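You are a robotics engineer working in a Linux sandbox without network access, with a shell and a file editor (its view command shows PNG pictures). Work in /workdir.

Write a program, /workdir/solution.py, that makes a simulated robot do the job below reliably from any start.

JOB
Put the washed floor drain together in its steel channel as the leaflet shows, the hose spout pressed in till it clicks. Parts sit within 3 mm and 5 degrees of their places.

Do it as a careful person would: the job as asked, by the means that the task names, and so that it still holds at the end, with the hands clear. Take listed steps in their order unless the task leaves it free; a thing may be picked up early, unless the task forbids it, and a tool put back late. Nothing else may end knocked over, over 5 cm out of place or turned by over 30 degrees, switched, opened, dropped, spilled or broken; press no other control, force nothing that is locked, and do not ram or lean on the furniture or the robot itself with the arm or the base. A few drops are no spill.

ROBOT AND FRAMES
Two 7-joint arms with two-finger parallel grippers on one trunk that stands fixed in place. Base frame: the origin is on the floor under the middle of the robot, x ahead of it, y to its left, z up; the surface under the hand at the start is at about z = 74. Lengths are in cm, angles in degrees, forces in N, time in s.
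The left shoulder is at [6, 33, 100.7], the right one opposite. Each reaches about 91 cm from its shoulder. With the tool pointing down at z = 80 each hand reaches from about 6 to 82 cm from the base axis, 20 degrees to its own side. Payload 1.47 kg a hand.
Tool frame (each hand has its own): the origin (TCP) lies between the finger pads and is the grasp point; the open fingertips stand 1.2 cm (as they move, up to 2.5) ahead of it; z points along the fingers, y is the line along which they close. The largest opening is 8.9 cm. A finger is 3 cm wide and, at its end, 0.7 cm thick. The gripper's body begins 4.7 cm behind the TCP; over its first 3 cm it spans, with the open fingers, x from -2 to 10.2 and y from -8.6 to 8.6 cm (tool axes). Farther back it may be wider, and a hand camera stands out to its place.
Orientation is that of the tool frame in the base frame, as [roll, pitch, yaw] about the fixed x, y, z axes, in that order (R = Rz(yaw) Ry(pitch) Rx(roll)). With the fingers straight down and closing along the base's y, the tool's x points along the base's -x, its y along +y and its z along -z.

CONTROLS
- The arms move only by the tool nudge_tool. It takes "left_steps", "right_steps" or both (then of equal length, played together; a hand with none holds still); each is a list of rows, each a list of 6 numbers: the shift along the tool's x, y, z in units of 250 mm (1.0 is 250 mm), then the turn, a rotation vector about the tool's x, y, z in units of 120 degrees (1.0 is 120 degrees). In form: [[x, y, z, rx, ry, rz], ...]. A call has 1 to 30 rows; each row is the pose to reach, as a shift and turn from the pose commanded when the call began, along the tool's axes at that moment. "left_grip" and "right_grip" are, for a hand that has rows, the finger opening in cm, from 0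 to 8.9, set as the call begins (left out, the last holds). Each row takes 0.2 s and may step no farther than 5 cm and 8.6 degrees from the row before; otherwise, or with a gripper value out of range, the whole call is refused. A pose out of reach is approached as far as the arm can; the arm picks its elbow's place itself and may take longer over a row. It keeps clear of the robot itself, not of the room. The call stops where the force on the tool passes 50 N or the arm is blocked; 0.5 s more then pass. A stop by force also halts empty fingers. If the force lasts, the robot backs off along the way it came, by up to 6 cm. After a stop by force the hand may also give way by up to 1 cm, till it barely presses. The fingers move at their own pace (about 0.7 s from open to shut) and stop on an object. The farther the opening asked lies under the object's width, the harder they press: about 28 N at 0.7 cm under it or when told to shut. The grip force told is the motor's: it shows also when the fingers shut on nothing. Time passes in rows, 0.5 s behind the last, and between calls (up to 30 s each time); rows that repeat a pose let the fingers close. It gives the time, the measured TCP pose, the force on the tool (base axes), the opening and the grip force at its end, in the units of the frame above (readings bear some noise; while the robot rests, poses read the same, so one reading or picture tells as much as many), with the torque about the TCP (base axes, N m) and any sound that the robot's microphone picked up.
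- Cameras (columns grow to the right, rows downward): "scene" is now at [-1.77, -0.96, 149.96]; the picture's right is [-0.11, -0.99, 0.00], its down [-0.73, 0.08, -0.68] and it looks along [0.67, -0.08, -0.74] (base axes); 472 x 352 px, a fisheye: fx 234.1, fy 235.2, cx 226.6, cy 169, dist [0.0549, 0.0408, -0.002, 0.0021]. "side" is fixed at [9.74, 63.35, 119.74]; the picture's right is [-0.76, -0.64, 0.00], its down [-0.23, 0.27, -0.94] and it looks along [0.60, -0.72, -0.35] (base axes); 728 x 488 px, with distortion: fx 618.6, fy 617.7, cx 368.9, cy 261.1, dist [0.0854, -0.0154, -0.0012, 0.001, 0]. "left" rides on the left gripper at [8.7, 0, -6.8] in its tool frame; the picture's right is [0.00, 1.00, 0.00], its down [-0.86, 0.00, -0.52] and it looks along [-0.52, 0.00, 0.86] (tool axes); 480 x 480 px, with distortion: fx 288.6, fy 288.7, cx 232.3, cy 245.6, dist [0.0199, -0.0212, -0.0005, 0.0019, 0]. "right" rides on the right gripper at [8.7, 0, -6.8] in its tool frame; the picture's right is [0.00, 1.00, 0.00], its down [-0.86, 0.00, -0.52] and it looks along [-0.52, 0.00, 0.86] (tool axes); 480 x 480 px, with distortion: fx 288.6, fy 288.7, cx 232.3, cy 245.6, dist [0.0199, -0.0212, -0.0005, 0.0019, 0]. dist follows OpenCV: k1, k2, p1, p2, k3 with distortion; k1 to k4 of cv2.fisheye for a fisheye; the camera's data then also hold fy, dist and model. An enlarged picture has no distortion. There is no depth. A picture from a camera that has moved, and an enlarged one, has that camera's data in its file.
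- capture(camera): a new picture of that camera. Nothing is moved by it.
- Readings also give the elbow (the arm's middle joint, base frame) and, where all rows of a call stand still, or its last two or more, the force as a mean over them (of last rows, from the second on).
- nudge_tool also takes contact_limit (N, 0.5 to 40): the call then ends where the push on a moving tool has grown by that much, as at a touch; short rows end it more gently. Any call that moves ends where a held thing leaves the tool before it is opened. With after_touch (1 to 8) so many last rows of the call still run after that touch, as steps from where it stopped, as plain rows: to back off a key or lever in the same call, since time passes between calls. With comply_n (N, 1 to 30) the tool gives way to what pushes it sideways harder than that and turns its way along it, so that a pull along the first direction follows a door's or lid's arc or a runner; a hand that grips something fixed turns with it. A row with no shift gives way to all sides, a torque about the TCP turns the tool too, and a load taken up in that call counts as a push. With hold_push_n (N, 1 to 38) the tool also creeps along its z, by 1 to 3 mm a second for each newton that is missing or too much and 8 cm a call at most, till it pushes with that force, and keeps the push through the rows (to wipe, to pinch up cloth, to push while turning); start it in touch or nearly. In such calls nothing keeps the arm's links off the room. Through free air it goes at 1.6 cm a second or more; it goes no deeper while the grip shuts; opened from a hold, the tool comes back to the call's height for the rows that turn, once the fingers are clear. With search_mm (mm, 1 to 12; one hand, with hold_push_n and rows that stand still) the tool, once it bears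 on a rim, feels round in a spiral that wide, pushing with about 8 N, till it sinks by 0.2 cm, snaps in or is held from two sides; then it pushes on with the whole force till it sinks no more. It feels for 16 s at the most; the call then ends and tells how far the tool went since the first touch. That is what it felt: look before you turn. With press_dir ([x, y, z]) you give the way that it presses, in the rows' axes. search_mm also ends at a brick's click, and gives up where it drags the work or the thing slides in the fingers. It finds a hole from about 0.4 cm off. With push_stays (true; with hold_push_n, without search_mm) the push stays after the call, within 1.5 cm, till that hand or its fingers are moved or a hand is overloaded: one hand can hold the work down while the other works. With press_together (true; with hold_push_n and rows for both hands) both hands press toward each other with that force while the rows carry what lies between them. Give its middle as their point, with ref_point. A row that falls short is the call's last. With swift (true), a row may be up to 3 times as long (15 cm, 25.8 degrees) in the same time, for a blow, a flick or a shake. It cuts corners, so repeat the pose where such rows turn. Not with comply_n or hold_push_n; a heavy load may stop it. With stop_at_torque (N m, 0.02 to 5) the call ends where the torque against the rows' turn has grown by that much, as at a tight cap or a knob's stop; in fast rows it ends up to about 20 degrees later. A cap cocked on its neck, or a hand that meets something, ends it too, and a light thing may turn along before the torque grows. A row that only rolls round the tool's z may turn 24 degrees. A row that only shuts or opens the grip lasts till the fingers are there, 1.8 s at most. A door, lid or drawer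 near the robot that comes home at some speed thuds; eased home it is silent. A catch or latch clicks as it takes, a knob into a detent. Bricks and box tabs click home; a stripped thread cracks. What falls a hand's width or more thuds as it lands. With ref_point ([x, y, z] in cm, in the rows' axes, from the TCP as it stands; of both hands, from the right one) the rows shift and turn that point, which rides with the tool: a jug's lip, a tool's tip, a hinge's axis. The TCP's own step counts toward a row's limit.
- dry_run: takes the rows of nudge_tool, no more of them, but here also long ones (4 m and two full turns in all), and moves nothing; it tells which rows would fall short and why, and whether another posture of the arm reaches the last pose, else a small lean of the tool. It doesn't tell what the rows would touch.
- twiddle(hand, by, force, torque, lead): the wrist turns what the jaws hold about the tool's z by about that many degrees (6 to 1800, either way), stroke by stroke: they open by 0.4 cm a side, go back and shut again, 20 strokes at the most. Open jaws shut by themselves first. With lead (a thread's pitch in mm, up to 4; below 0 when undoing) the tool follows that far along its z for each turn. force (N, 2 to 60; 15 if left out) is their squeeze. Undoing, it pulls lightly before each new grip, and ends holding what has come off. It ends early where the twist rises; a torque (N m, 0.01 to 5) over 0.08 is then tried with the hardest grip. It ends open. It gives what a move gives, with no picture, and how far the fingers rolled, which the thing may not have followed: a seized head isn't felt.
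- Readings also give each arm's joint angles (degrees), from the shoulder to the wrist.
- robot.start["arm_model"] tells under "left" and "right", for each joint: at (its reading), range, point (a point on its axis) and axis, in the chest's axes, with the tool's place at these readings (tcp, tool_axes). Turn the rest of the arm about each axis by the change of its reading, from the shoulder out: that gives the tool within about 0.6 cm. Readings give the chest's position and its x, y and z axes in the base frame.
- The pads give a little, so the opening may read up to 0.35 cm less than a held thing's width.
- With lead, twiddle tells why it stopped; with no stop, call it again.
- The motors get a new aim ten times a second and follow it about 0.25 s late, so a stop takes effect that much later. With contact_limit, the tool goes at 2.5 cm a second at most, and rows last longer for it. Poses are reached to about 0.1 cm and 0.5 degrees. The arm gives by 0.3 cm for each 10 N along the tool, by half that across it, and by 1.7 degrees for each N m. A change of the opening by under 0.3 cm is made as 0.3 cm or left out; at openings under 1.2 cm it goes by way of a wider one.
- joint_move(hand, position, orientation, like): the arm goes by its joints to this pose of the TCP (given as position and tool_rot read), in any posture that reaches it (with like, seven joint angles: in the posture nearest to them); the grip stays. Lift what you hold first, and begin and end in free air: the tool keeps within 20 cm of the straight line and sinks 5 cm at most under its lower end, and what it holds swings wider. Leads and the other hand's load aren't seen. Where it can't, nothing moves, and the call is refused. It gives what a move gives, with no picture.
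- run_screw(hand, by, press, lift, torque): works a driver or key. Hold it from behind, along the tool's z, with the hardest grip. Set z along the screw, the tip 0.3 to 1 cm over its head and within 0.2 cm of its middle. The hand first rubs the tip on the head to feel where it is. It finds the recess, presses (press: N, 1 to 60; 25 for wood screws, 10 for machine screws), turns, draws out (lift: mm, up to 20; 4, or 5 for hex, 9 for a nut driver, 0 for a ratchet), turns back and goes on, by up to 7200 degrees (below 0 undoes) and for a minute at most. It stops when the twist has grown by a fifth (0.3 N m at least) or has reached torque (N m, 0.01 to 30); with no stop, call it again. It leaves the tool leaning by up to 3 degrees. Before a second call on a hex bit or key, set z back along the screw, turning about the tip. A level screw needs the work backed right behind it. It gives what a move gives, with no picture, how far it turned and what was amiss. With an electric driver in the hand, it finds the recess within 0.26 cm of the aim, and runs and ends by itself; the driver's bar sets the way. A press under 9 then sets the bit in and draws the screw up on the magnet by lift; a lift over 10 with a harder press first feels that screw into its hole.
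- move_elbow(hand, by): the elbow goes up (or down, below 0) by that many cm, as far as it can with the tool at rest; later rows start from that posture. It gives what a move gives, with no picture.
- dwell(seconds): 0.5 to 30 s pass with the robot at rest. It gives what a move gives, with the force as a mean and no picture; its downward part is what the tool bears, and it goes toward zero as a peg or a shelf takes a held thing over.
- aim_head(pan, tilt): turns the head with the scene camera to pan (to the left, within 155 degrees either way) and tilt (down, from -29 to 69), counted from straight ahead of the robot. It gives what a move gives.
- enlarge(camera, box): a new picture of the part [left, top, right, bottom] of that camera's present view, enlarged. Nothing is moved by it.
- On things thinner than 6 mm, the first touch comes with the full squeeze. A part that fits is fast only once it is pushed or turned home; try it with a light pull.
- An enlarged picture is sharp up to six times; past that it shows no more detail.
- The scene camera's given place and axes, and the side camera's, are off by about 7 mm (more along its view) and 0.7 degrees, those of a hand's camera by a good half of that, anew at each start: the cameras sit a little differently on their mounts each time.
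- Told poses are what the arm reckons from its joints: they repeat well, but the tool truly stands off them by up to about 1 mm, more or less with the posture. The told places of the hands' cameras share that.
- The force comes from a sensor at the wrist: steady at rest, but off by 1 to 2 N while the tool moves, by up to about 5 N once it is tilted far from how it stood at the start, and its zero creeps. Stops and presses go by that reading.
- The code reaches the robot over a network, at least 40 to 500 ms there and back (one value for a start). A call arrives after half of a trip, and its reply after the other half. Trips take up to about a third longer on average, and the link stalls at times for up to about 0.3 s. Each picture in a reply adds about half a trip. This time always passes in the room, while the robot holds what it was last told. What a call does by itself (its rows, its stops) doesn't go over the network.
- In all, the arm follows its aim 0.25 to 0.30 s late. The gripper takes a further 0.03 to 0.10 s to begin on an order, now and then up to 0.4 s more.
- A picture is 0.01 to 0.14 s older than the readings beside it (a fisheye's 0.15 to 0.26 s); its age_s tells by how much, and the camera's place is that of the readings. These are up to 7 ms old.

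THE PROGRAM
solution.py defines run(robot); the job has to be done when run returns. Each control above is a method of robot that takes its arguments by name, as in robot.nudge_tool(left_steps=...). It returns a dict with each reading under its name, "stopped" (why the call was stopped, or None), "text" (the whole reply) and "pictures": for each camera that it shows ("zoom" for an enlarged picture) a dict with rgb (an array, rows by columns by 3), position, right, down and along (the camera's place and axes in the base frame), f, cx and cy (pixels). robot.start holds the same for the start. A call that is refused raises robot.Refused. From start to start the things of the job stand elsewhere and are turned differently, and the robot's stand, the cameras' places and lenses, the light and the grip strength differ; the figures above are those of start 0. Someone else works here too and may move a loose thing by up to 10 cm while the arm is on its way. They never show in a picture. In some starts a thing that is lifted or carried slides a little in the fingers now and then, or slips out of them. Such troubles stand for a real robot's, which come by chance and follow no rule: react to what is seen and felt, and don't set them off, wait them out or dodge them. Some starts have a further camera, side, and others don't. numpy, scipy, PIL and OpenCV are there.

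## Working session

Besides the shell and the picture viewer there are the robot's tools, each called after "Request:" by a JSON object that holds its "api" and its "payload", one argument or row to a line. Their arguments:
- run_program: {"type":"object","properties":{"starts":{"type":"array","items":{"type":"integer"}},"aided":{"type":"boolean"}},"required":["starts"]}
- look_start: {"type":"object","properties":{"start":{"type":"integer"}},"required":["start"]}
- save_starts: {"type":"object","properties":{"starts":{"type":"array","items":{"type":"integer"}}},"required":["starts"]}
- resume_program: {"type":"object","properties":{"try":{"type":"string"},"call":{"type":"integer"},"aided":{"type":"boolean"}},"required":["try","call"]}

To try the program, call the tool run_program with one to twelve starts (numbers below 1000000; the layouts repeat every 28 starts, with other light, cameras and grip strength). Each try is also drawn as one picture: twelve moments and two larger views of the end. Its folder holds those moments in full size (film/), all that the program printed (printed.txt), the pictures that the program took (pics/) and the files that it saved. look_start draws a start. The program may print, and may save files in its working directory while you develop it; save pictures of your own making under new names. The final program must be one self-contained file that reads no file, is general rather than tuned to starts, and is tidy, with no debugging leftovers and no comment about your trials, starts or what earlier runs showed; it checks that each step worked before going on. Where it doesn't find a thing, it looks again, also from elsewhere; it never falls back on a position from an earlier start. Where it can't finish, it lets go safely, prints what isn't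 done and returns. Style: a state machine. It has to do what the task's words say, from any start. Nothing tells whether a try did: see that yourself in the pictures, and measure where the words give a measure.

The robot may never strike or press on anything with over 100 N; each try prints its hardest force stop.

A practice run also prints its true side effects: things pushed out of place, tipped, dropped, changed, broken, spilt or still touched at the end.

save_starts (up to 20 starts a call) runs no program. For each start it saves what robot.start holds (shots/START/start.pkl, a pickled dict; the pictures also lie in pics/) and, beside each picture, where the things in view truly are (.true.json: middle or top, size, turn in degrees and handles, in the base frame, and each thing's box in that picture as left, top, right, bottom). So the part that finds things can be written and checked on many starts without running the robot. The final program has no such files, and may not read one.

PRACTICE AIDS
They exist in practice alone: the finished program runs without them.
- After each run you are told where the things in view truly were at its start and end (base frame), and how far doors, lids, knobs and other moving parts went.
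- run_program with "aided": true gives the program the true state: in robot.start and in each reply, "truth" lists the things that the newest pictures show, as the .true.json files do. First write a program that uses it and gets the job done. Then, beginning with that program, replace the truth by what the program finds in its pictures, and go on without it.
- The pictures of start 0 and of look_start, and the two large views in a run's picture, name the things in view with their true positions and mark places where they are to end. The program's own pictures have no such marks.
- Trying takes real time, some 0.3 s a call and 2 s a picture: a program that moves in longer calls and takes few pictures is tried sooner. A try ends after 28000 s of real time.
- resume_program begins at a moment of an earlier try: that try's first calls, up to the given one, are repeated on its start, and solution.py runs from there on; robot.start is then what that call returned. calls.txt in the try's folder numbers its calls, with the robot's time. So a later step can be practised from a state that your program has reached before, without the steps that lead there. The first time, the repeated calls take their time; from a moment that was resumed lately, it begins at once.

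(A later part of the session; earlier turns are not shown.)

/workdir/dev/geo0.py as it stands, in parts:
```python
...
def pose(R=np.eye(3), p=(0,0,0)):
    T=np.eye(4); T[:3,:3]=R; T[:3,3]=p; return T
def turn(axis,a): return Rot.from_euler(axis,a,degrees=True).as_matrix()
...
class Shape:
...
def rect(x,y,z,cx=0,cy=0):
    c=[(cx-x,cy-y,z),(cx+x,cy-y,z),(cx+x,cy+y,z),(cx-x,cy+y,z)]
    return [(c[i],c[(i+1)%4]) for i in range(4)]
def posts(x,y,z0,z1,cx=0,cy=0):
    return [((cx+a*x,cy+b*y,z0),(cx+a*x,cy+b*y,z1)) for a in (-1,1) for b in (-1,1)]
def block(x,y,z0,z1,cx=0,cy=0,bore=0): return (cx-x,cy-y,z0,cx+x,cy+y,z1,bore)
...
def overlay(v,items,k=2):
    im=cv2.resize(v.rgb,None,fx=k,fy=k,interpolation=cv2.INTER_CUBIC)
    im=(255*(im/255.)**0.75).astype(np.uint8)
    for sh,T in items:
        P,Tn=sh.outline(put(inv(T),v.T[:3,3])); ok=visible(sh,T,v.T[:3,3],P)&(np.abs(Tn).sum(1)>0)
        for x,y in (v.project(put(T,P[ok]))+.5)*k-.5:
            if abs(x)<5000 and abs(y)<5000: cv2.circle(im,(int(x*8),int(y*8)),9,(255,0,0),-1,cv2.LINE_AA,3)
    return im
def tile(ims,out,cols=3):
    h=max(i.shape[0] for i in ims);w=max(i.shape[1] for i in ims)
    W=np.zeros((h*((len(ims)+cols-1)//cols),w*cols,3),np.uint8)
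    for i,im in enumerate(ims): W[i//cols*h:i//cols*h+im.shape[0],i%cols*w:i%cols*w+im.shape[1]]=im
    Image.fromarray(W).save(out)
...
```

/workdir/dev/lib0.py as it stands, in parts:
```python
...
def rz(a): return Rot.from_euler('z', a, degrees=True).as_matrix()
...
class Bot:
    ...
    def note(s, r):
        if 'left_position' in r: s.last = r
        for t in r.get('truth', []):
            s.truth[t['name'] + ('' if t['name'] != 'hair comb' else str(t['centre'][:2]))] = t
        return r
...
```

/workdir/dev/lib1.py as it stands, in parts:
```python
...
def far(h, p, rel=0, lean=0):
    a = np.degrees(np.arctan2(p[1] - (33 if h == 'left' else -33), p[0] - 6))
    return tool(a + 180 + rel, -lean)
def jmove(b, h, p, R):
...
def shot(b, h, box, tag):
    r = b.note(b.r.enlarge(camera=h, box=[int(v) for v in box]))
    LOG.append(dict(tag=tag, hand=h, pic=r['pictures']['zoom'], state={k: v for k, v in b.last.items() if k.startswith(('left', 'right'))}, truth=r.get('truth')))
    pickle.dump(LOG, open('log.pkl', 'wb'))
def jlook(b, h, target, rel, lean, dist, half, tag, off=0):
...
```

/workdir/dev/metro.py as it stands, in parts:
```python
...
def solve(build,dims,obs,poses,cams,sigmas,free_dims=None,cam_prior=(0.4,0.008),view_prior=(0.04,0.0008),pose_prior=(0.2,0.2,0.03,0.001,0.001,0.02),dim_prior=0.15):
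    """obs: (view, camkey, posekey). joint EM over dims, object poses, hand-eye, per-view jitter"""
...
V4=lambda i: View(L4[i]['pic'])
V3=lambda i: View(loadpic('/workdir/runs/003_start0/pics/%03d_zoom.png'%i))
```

View /workdir/pics/s.png

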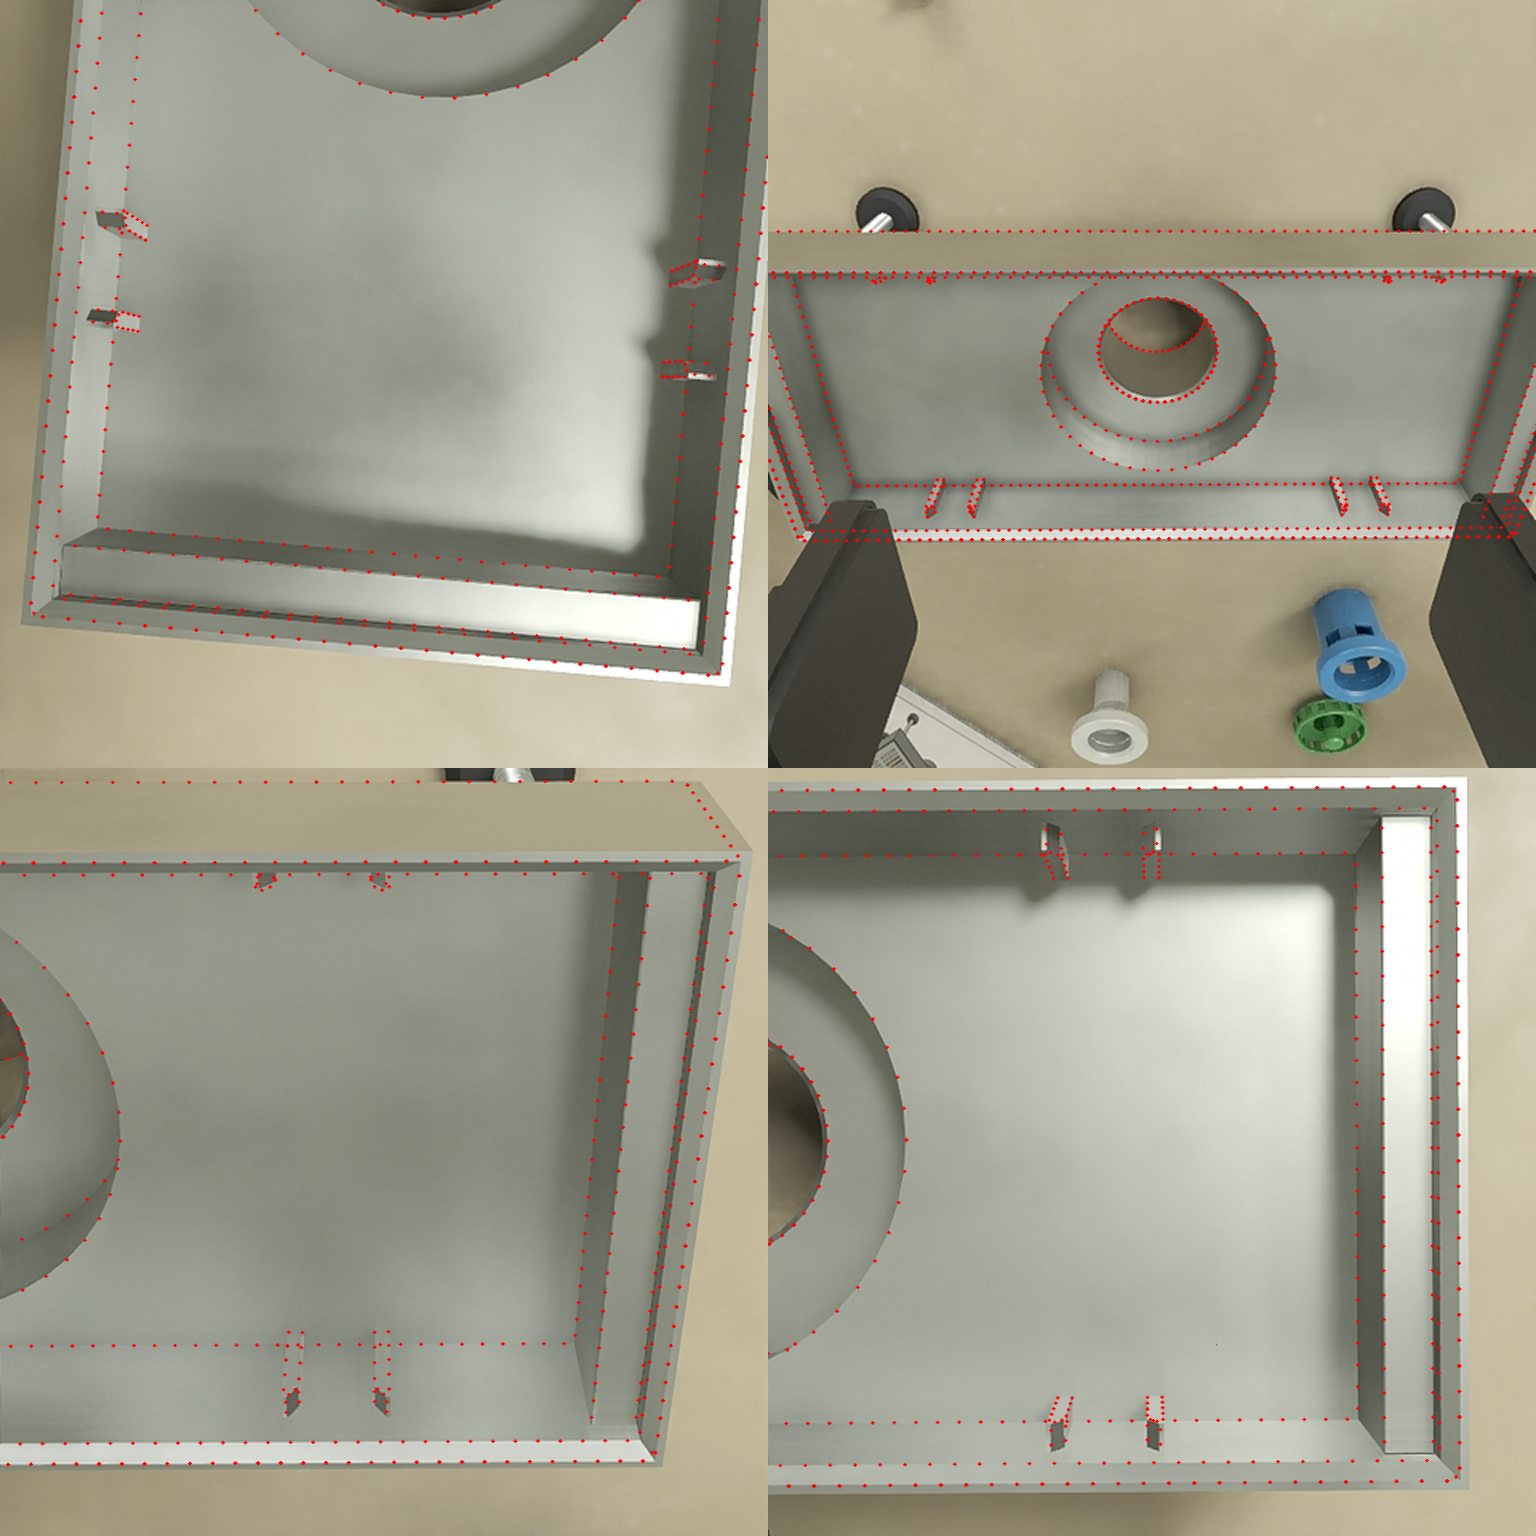

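```bash
cd /workdir/dev; cat > m1c.py <<'EOF'
from m1 import *
d,poses,cams,_=pickle.load(open('m1b.pkl','rb'))
d.update(t=.15,ch=.15,X=15.06,Y=6.06,w=.43,rh=2.45)
vs=[V4(i) for i in range(11)]+[V3(i) for i in (7,9,11,14,16,18)]
obs=[(v,'l','c') for v in vs]
poses={'c':pose(turn('z',141.0),[54.95,-.28,74])}
fd=[k for k in d if k not in ('t','ch')]
solve(channel,d,obs,poses,cams,[.04,.04,.03,.03,.03,.02],free_dims=[],dim_prior=.5)
solve(channel,d,obs,poses,cams,[.03,.03,.02,.02,.02,.02]*2,free_dims=fd,dim_prior=.5,pose_prior=(0.2,0.2,0.03,0.0003,0.0003,0.02),view_prior=(.06,.002))
solve(channel,d,obs,poses,cams,[.015]*6,dim_prior=.5,view_prior=(.06,.002))
pickle.dump((d,poses,cams,[v.T for v in vs]),open('m1c.pkl','wb'))
EOF
python3 m1c.py
cat > m2.py <<'EOF'
from metro import *
_,_,cams,_=pickle.load(open('m1c.pkl','rb'))
def G(d): return type('d',(),d)
def trap(d):
    g=G(d); return Shape([(0,0),(g.rb-g.cb,0),(g.rb,g.cb),(g.rb,g.zf),(g.R,g.zf),(g.R,g.H-.1),(g.R-.1,g.H),(g.ro,g.H),(g.ri,g.zi),(g.ri,g.zf),(g.ri,.3),(0,.3)])
def tube(d):
    g=G(d); return Shape([(g.rn,0),(g.rb,0),(g.rb,g.z1),(g.rc,g.z2),(g.rc,g.zf),(g.R,g.zf),(g.R,g.H-.1),(g.R-.1,g.H),(g.ro,g.H),(g.ri,g.zi),(g.ri,g.zf),(g.ri,g.z2),(g.rn,g.z1),(g.rn,0)])
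def basket(d):
    g=G(d); return Shape([(0,0),(1.4,0),(1.4,g.z0),(g.R,g.z0),(g.R,g.zr),(g.Ri,g.zr),(g.Ri,g.zd),(g.rw,g.zd),(g.rw,.2),(g.rs,.2),(g.rs,g.zk),(g.rk,g.zk),(g.rk,g.H-.1),(g.rk-.1,g.H),(0,g.H)])
D={'trap':dict(rb=2.08,cb=.15,zf=4.5,R=2.7,H=5.3,ro=1.95,ri=1.75,zi=5.1),
 'tube':dict(rn=.9,rb=1.15,z1=2.6,rc=1.65,z2=3.3,zf=4.0,R=2.6,H=4.8,ro=1.7,ri=1.5,zi=4.6),
 'basket':dict(z0=.7,R=2.7,zr=1.7,Ri=2.5,zd=.9,rw=1.25,rs=.4,zk=1.8,rk=.7,H=2.7)}
ims=[]
for n,f,p,vs in (('trap',trap,(59.4,25.2),[V4(15),V4(16),V4(17),V3(22),V3(24)]),('tube',tube,(76.5,21.2),[V4(22),V4(23),V4(24),V4(25),V3(34)]),('basket',basket,(66.4,34.6),[V4(18),V4(19),V4(20),V4(21),V3(27),V3(29)])):
    poses={n:pose(p=[*p,74])}; obs=[(v,'l',n) for v in vs]; c=dict(cams)
    solve(f,D[n],obs,poses,c,[.15,.1,.07,.05,.04,.03],free_dims=[],cam_prior=(.02,.001),view_prior=(.06,.002))
    solve(f,D[n],obs,poses,c,[.05,.04,.04,.03,.03,.02,.02,.02,.015,.015,.015],cam_prior=(.01,.001),view_prior=(.04,.001))
    ims+=[overlay(vs[i],[(f(D[n]),poses[n])],1.3) for i in (0,1,-1)]
tile(ims,'/workdir/pics/s.png',3)
EOF
python3 m2.py | grep -v -E "jitter|^\{'l'"
```

```text
scores [0.508 0.526 0.504 0.505 0.49  0.5   0.433 0.5   0.61  0.658 0.628 0.49  0.587 0.601 0.416 0.572 0.632]
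{'X': 15.06, 'Y': 6.06, 'H': 10.613, 'z0': 6.533, 'zf': 7.463, 'rs': 4.809, 'zs': 5.268, 'rh': 2.45, 'ch': 0.15, 'zb': 0.424, 't': 0.15, 'w': 0.43, 'zc': 10.347, 'xl': 13.769, 'zl': 9.933, 'xc': 8.826, 'gap': 0.745, 'rw': 0.286, 'yr': 5.112, 'zr0': 9.362, 'zr1': 9.654}
{'l': array([-0.293,  0.31 , -0.005, -0.005,  0.003,  0.011])}
jitter [0.021 0.019 0.028 0.    0.    0.   ]
c [54.937 -0.255 73.993] [  0.04    0.035 140.837]
scores [0.514 0.536 0.507 0.512 0.557 0.536 0.487 0.526 0.633 0.661 0.673 0.491 0.619 0.629 0.467 0.658 0.654]
{'X': 15.009, 'Y': 6.01, 'H': 10.633, 'z0': 7.019, 'zf': 7.442, 'rs': 4.798, 'zs': 5.224, 'rh': 2.447, 'ch': 0.15, 'zb': 0.745, 't': 0.15, 'w': 0.408, 'zc': 10.331, 'xl': 13.733, 'zl': 9.897, 'xc': 8.805, 'gap': 0.743, 'rw': 0.286, 'yr': 5.101, 'zr0': 9.341, 'zr1': 9.582}
{'l': array([-0.282,  0.323,  0.111, -0.004,  0.002,  0.011])}
jitter [0.012 0.011 0.02  0.    0.001 0.   ]
c [54.94  -0.263 73.996] [  0.037   0.029 140.81 ]
scores [0.511 0.541 0.508 0.512 0.561 0.535 0.488 0.526 0.627 0.661 0.663 0.486 0.617 0.62  0.471 0.655 0.655]
{'X': 15.027, 'Y': 6.02, 'H': 10.639, 'z0': 7.04, 'zf': 7.442, 'rs': 4.803, 'zs': 5.221, 'rh': 2.454, 'ch': 0.143, 'zb': 0.731, 't': 0.16, 'w': 0.413, 'zc': 10.335, 'xl': 13.746, 'zl': 9.9, 'xc': 8.813, 'gap': 0.744, 'rw': 0.287, 'yr': 5.105, 'zr0': 9.345, 'zr1': 9.583}
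{'l': array([-0.281,  0.327,  0.084, -0.004,  0.002,  0.012])}
jitter [0.012 0.011 0.02  0.    0.    0.   ]
c [54.936 -0.256 73.996] [  0.021   0.003 140.795]
scores [0.636 0.61  0.677 0.654 0.631]
{'rb': 2.08, 'cb': 0.15, 'zf': 4.5, 'R': 2.7, 'H': 5.3, 'ro': 1.95, 'ri': 1.75, 'zi': 5.1}
trap [59.347 25.264 73.987] [-0.006  0.013  0.   ]
scores [0.578 0.644 0.648 0.63  0.674]
{'rb': 2.046, 'cb': 0.095, 'zf': 4.345, 'R': 2.703, 'H': 5.218, 'ro': 1.96, 'ri': 1.757, 'zi': 5.018}
trap [59.367 25.266 74.   ] [-0.011  0.045  0.   ]
scores [0.689 0.641 0.638 0.657 0.621]
{'rn': 0.9, 'rb': 1.15, 'z1': 2.6, 'rc': 1.65, 'z2': 3.3, 'zf': 4.0, 'R': 2.6, 'H': 4.8, 'ro': 1.7, 'ri': 1.5, 'zi': 4.6}
tube [76.45  21.26  73.986] [0.002 0.076 0.001]
scores [0.633 0.625 0.646 0.563 0.607]
{'rn': 0.893, 'rb': 1.204, 'z1': 2.776, 'rc': 1.575, 'z2': 3.199, 'zf': 4.002, 'R': 2.604, 'H': 4.772, 'ro': 1.698, 'ri': 1.491, 'zi': 4.571}
tube [76.452 21.263 73.979] [0.002 0.095 0.001]
scores [0.592 0.532 0.509 0.565 0.572 0.506]
{'z0': 0.7, 'R': 2.7, 'zr': 1.7, 'Ri': 2.5, 'zd': 0.9, 'rw': 1.25, 'rs': 0.4, 'zk': 1.8, 'rk': 0.7, 'H': 2.7}
basket [66.39  34.673 73.945] [ 0.003 -0.008  0.   ]
scores [0.508 0.612 0.584 0.536 0.544 0.568]
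{'z0': 0.741, 'R': 2.704, 'zr': 1.792, 'Ri': 2.46, 'zd': 0.912, 'rw': 1.194, 'rs': 0.382, 'zk': 1.717, 'rk': 0.703, 'H': 2.681}
basket [66.355 34.678 73.939] [-0.014  0.002  0.   ]
```

View /workdir/pics/s.png

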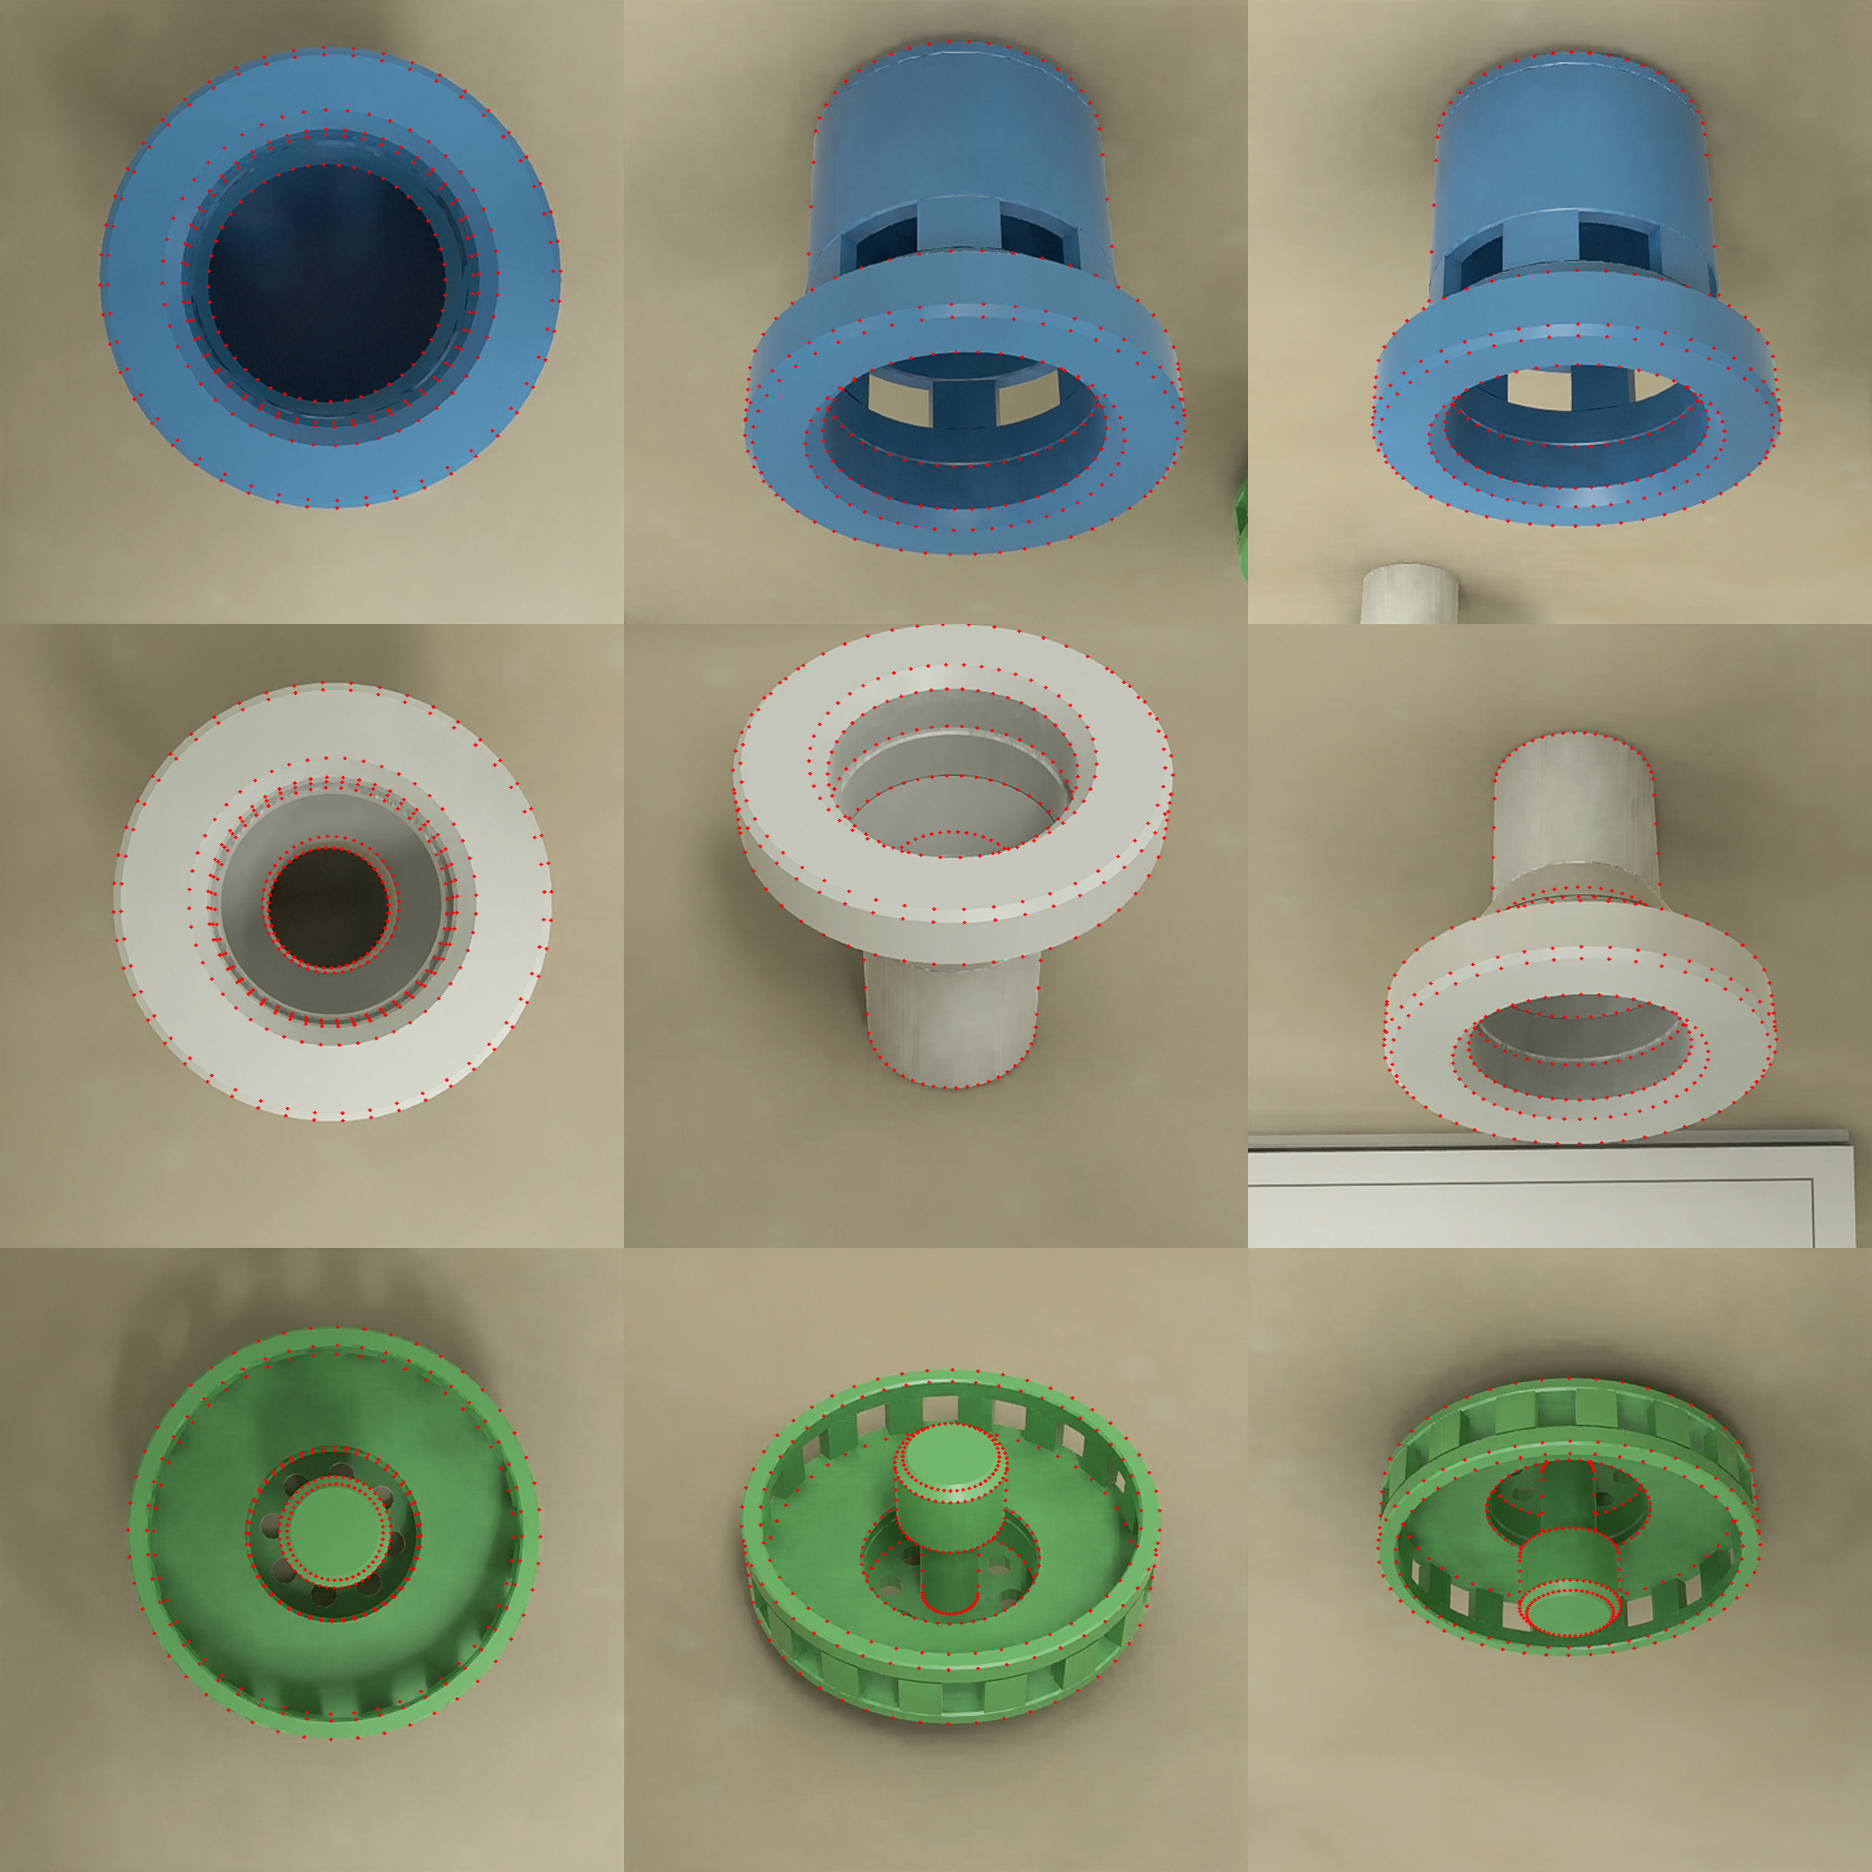

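```bash
cd /workdir/dev
cat > m3.py <<'EOF'
from m1 import *
d,poses,cams,_=pickle.load(open('m1c.pkl','rb'))
def G(d): return type('d',(),d)
cr={'r':np.zeros(6)}
vs=[V4(i) for i in (47,48,49,50)]
solve(channel,d,[(v,'r','c') for v in vs],{'c':pose(turn('z',141),[58.5,4.5,74])},cr,[.4,.3,.3,.2,.2,.15,.1,.1,.07,.05,.04,.03,.03,.02],free_dims=[],pose_prior=(0.1,0.1,0.01,0.0003,0.0003,0.02))
pickle.dump(cr,open('cr.pkl','wb'))
def comb(d):
    g=G(d); W=.7
    bl=[block(W,g.L,0,g.zb),block(W,g.B,0,g.zk)]; ln=rect(W,g.L,0)+rect(W,g.B,g.zk)+posts(W,g.B,g.zb,g.zk)+posts(W,g.L,0,g.H)
    for s in (-1,1):
        bl+=[block(W,g.e/2,0,g.H,cy=s*(g.L-g.e/2))]; ln+=rect(W,g.e/2,g.H,cy=s*(g.L-g.e/2))
        for k in (-1,1): ln+=[((k*W,s*g.B,g.zb),(k*W,s*(g.L-g.e),g.zb)),((k*W,s*(g.L-g.e),g.zb),(k*W,s*(g.L-g.e),g.H))]
        for i in range(6):
            y=s*(g.y0+i*g.dy); bl+=[block(g.t,g.t,0,g.zt,cy=y)]; ln+=posts(g.t,g.t,g.zb,g.zt,cy=y)
    return Shape((),bl,ln)
def grate(d):
    g=G(d); ln=rect(g.X,g.Y,g.T)+rect(g.X,g.Y,0)
    for s in (-1,1):
        for k in (-1,1):
            for i in range(10):
                for m in (-1,1):
                    x=s*(g.x0+i*g.dx+m*g.w); ln+=[((x,k*1.2,g.T),(x,k*3.9,g.T))]
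    return Shape([(g.R,g.T),(g.R,g.H-.1),(g.R-.1,g.H),(g.ro,g.H),(g.ri,g.zi),(g.ri,0)],[block(g.X,g.Y,0,g.T,bore=g.ri)],ln)
def spout(d):
    g=G(d); return Shape([(g.rn,0),(g.rp-g.c,0),(g.rp,g.cz),(g.rp,g.z0),(g.R,g.z0),(g.R,g.z1),(g.R2,g.z2),(g.a0,g.z2),(g.a1,g.z3),(g.b0,g.z3),(g.b1,g.z4),(g.c0,g.z4),(g.c1,g.H),(g.rn,g.H),(g.rn,0)])
def seal(d):
    g=G(d); return Shape([(g.ri,0),(g.rb-.1,0),(g.rb,.1),(g.rb,g.zf),(g.R,g.zf),(g.R,g.H-.1),(g.R-.1,g.H),(g.ro,g.H),(g.ri,g.zi),(g.ri,0)])
D={'comb':dict(L=5.55,zb=.3,B=1.0,zk=2.0,H=2.3,e=.3,y0=1.5,dy=.66,t=.12,zt=1.9),
 'grate':dict(X=14.5,Y=5.5,T=.3,x0=3.3,dx=1.05,w=.2,R=2.0,H=2.0,ro=1.75,ri=1.55,zi=1.8),
 'spout':dict(rn=.9,rp=1.5,c=.2,cz=.2,z0=1.3,R=2.1,z1=1.9,R2=1.9,z2=2.1,a0=1.6,a1=1.45,z3=3.3,b0=1.5,b1=1.35,z4=4.5,c0=1.4,c1=1.15,H=5.7),
 'seal':dict(ri=2.1,rb=2.4,zf=1.6,R=2.9,H=2.4,ro=2.3,zi=2.2)}
ims=[]
Rs=turn('z',135)@turn('y',104)
for n,f,T,vs,c in (('comb',comb,pose(turn('z',-4),[62.9,-26.1,74]),[V4(32),V4(33),V4(34),V4(35)],'r'),('grate',grate,pose(turn('z',1),[89.7,-29.2,74]),[V4(36),V4(39),V4(37),V4(38),V4(40),V4(41),V3(55),V3(57)],'r'),
   ('spout',spout,pose(Rs,np.array([60.8,-49,75.8])-2.85*Rs[:,2]),[V4(43),V4(44),V4(45),V3(46),V3(49),V3(51),V4(46)],'r'),('seal',seal,pose(p=[75.3,-4.8,74]),[V4(26),V4(27),V3(37)],'l')):
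    poses={n:T}; obs=[(v,c,n) for v in vs]; cc=dict(cams if c=='l' else cr)
    pp=(0.2,0.2,0.03,0.001,0.001,0.02) if n!='spout' else (.1,.1,.1,.02,.02,.001)
    solve(f,D[n],obs,poses,cc,[.15,.1,.07,.05,.04,.03],free_dims=[],cam_prior=(.02,.001),view_prior=(.06,.002),pose_prior=pp)
    solve(f,D[n],obs,poses,cc,[.08,.06,.05,.04,.04,.03,.03,.02,.02,.02,.015,.015,.015],cam_prior=(.01,.001),view_prior=(.04,.001),pose_prior=pp)
    ims+=[overlay(vs[i],[(f(D[n]),poses[n])],1.2) for i in ((1,-1) if n in('comb',) else (0,1) if n=='grate' else (0,) if n=='seal' else (1,-1,3,4))]
tile(ims,'/workdir/pics/s.png',3)
EOF
python3 m3.py | grep -v -E "jitter|^\{'l'" | cut -c1-330 | awk 'NR<=4 || NR>7'
```

```text
scores [0.442 0.343 0.506 0.445]
{'X': 15.027, 'Y': 6.02, 'H': 10.639, 'z0': 7.04, 'zf': 7.442, 'rs': 4.803, 'zs': 5.221, 'rh': 2.454, 'ch': 0.143, 'zb': 0.731, 't': 0.16, 'w': 0.413, 'zc': 10.335, 'xl': 13.746, 'zl': 9.9, 'xc': 8.813, 'gap': 0.744, 'rw': 0.287, 'yr': 5.105, 'zr0': 9.345, 'zr1': 9.583}
{'r': array([-0.765,  0.011,  0.587, -0.001,  0.003, -0.007])}
c [58.429  4.553 74.   ] [  0.     -0.011 140.842]
comb [ 62.836 -26.073  73.99 ] [-0.005  0.002 -3.666]
scores [0.627 0.583 0.651 0.67 ]
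{'L': 5.581, 'zb': 0.277, 'B': 1.001, 'zk': 2.205, 'H': 2.011, 'e': 0.354, 'y0': 1.522, 'dy': 0.646, 't': 0.134, 'zt': 1.9}
{'r': array([-0.744,  0.015,  0.582, -0.001,  0.004, -0.007])}
comb [ 62.813 -26.075  74.004] [-0.035 -0.003 -3.619]
scores [0.527 0.533 0.498 0.517 0.585 0.529 0.531 0.55 ]
{'X': 14.5, 'Y': 5.5, 'T': 0.3, 'x0': 3.3, 'dx': 1.05, 'w': 0.2, 'R': 2.0, 'H': 2.0, 'ro': 1.75, 'ri': 1.55, 'zi': 1.8}
{'r': array([-0.739,  0.016,  0.593, -0.   ,  0.002, -0.007])}
grate [ 89.719 -29.202  74.008] [0.002 0.069 1.495]
scores [0.672 0.663 0.668 0.659 0.671 0.665 0.653 0.689]
{'X': 14.675, 'Y': 5.575, 'T': 0.319, 'x0': 3.231, 'dx': 1.062, 'w': 0.213, 'R': 2.021, 'H': 1.933, 'ro': 1.664, 'ri': 1.518, 'zi': 1.767}
{'r': array([-0.719,  0.029,  0.596,  0.001,  0.001, -0.007])}
grate [ 89.726 -29.172  73.997] [-0.084  0.052  1.317]
scores [0.506 0.626 0.642 0.492 0.498 0.617 0.549]
{'rn': 0.9, 'rp': 1.5, 'c': 0.2, 'cz': 0.2, 'z0': 1.3, 'R': 2.1, 'z1': 1.9, 'R2': 1.9, 'z2': 2.1, 'a0': 1.6, 'a1': 1.45, 'z3': 3.3, 'b0': 1.5, 'b1': 1.35, 'z4': 4.5, 'c0': 1.4, 'c1': 1.15, 'H': 5.7}
{'r': array([-0.744,  0.02 ,  0.614, -0.001,  0.004, -0.007])}
spout [ 62.668 -50.895  76.596] [179.46   76.262 -45.005]
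scores [0.51  0.651 0.628 0.513 0.498 0.655 0.525]
{'rn': 0.898, 'rp': 1.48, 'c': 0.173, 'cz': 0.151, 'z0': 1.218, 'R': 2.117, 'z1': 1.92, 'R2': 1.92, 'z2': 2.126, 'a0': 1.573, 'a1': 1.474, 'z3': 3.335, 'b0': 1.466, 'b1': 1.32, 'z4': 4.547, 'c0': 1.312, 'c1': 1.159, 'H': 5.761}
{'r': array([-0.733,  0.021,  0.615, -0.001,  0.004, -0.007])}
spout [ 62.746 -50.918  76.458] [179.308  76.371 -45.01 ]
scores [0.653 0.709 0.665]
{'ri': 2.1, 'rb': 2.4, 'zf': 1.6, 'R': 2.9, 'H': 2.4, 'ro': 2.3, 'zi': 2.2}
seal [75.177 -4.772 73.994] [-0.002 -0.001  0.   ]
scores [0.644 0.659 0.634]
{'ri': 2.097, 'rb': 2.391, 'zf': 1.625, 'R': 2.901, 'H': 2.38, 'ro': 2.298, 'zi': 2.167}
seal [75.179 -4.773 73.99 ] [0.003 0.004 0.   ]
```

View /workdir/pics/s.png

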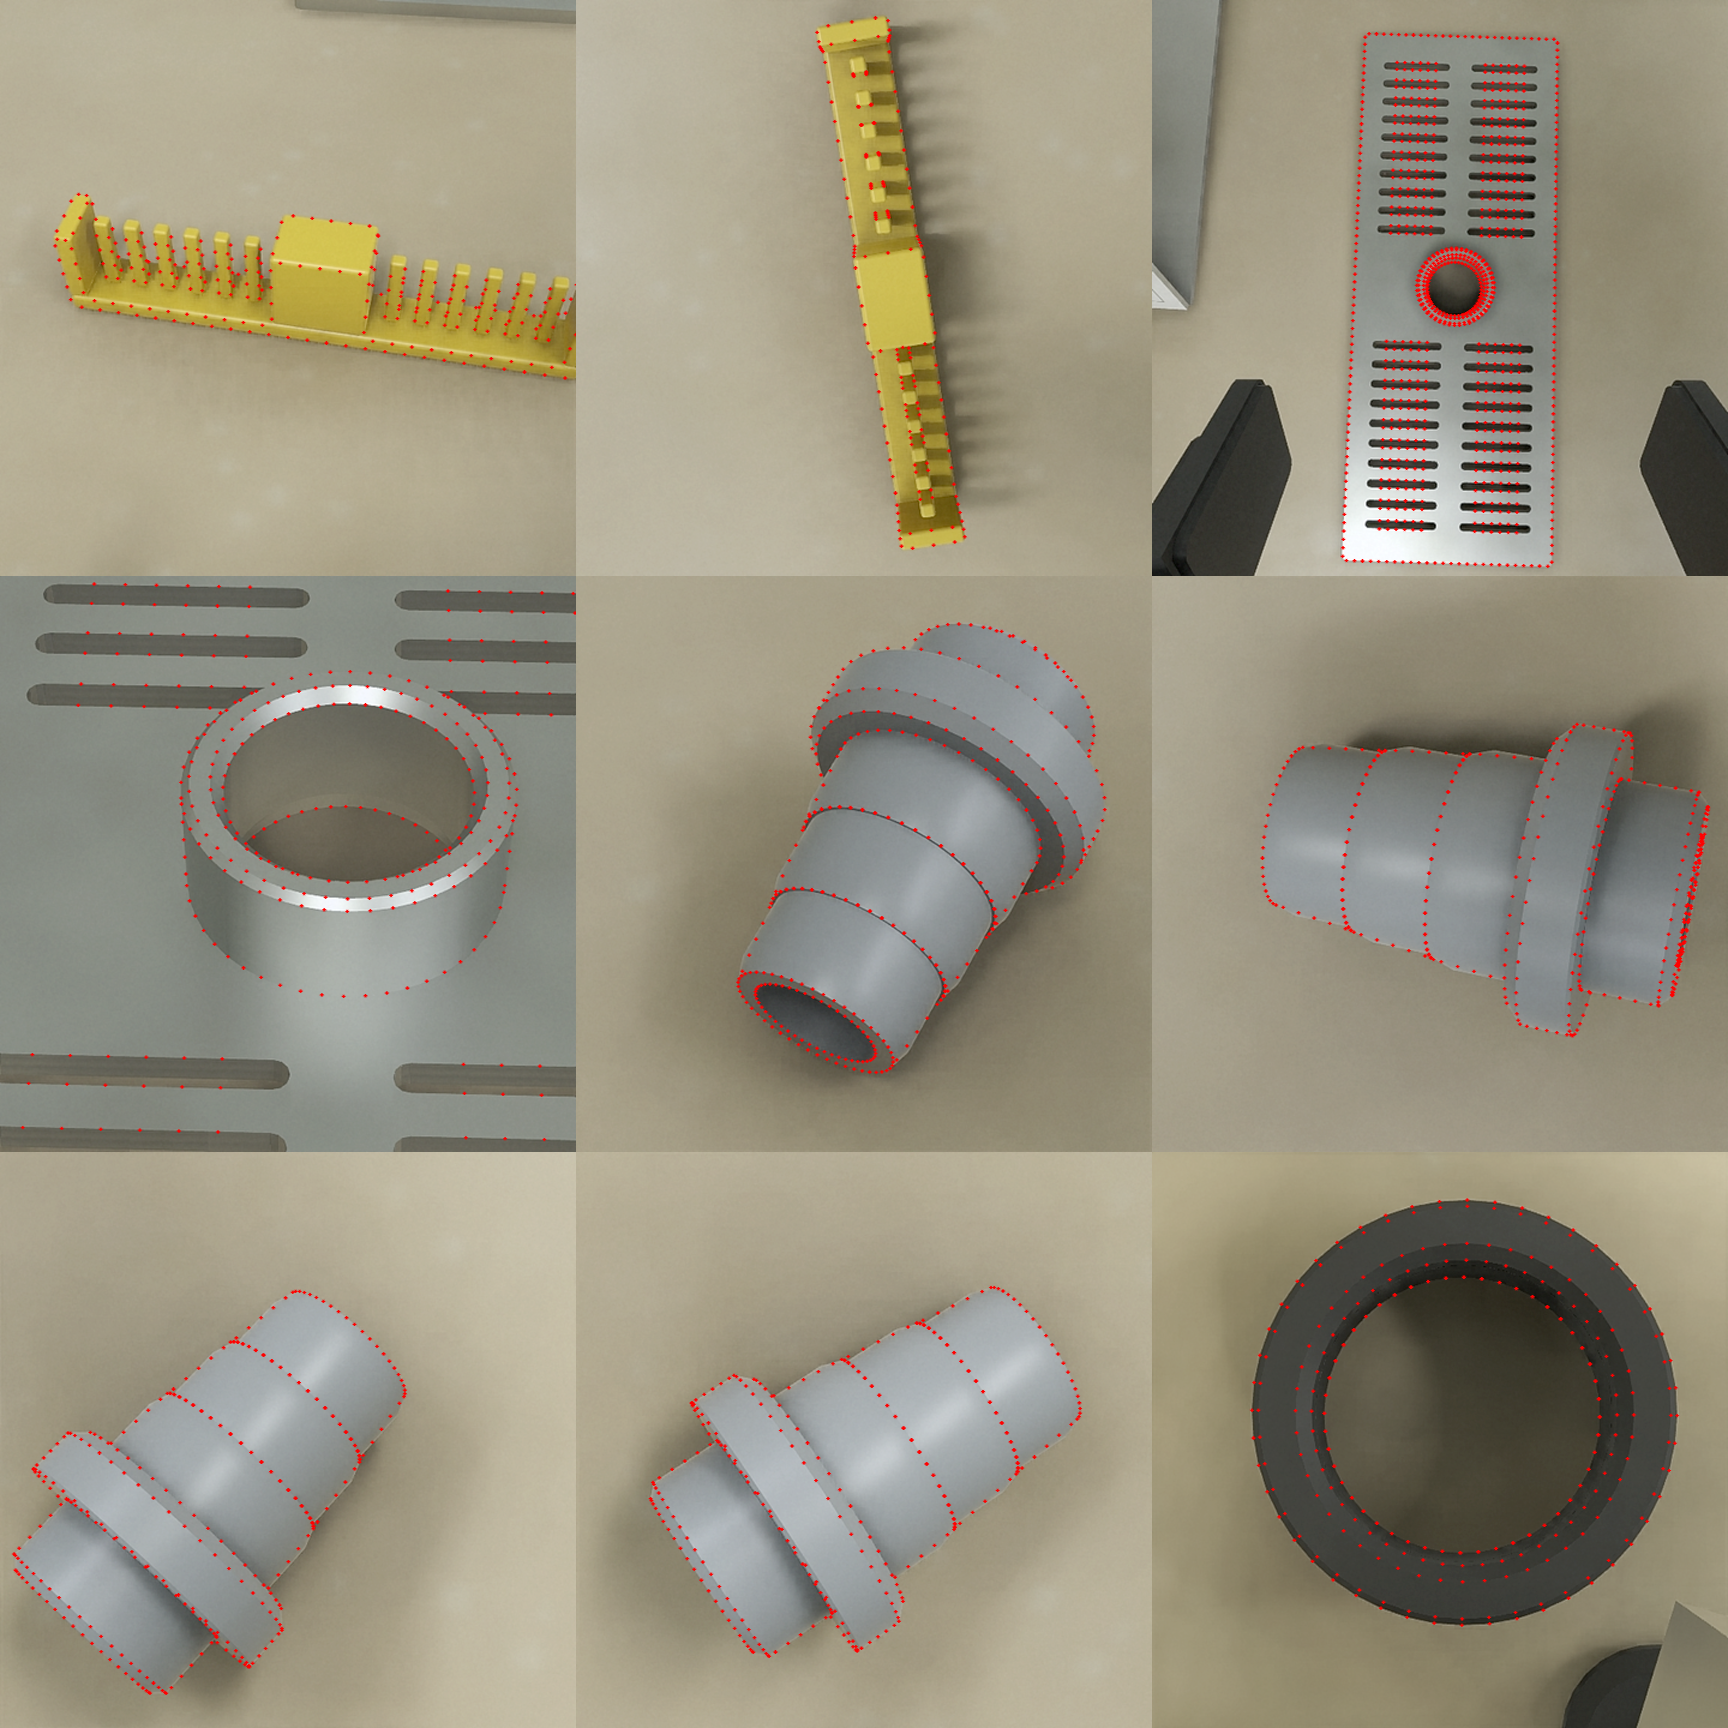

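```bash
cd /workdir
cat > dev/e3.py <<'EOF'
def run(robot):
    b = Bot(robot)
    T = dict(b.truth)
    park = {'right': [35, -45, 108], 'left': [35, 45, 108]}
    for h, p in park.items():
        jmove(b, h, p, far(h, p, 0, 20))
    c = np.array(T['drain channel']['centre'])
    for h in ('left', 'right'):
        for rel, lean, d, half in [(0, 31, 28, 16), (0, 55, 30, 16), (70, 20, 28, 16), (135, 0, 30, 16), (60, 0, 26, 7), (0, 10, 24, 7), (-70, 20, 28, 16), (-135, 0, 30, 16), (-60, 10, 26, 7), (0, 31, 40, 17)]:
            jlook(b, h, c + [0, 0, 4], rel, lean, d, half, 'channel')
        p = [30, 15 if h == 'left' else -15, 96]
        jmove(b, h, park[h], far(h, park[h], 0, 20))
        p = [36, 40 if h == 'left' else -35, 92]
        jmove(b, h, p, far(h, p, 0, 50))
        for w in (8.9, 7.2, 5.8, 4.2, 2.8, 1.4, 0):
            b.note(robot.nudge_tool(**{h + '_steps': [[0] * 6] * 5, h + '_grip': w}))
            shot(b, h, [0, 0, 480, 480], 'own')
            if w < 6: shot(b, h, [112, 240, 352, 480], 'ownz')
        b.note(robot.nudge_tool(**{h + '_steps': [[0] * 6] * 5, h + '_grip': 8.9}))
        jmove(b, h, park[h], far(h, park[h], 0, 20))
    g = np.array([42, -14, 93.])
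    jmove(b, 'right', [40, -45, 115], far('right', [40, -45], 0, 20))
    for roll in (0, 90):
        R = far('left', g, 0, 85) @ rz(roll)
        jmove(b, 'left', g, R)
        jlook(b, 'right', g - 4 * R[:, 2], 0, 31, 32, 14, 'gripper')
        for w in (8.9, 5.8, 2.8, 0):
            b.note(robot.nudge_tool(left_steps=[[0] * 6] * 5, left_grip=w))
            shot(b, 'right', [132, 145, 332, 345], 'gripper')
        shot(b, 'right', [0, 0, 480, 480], 'gripper')
        b.note(robot.nudge_tool(left_steps=[[0] * 6] * 5, left_grip=8.9))
        jmove(b, 'right', [40, -45, 115], far('right', [40, -45], 0, 20))
EOF
cat dev/lib0.py dev/lib1.py dev/e3.py > solution.py
```

```text
(no output)
```

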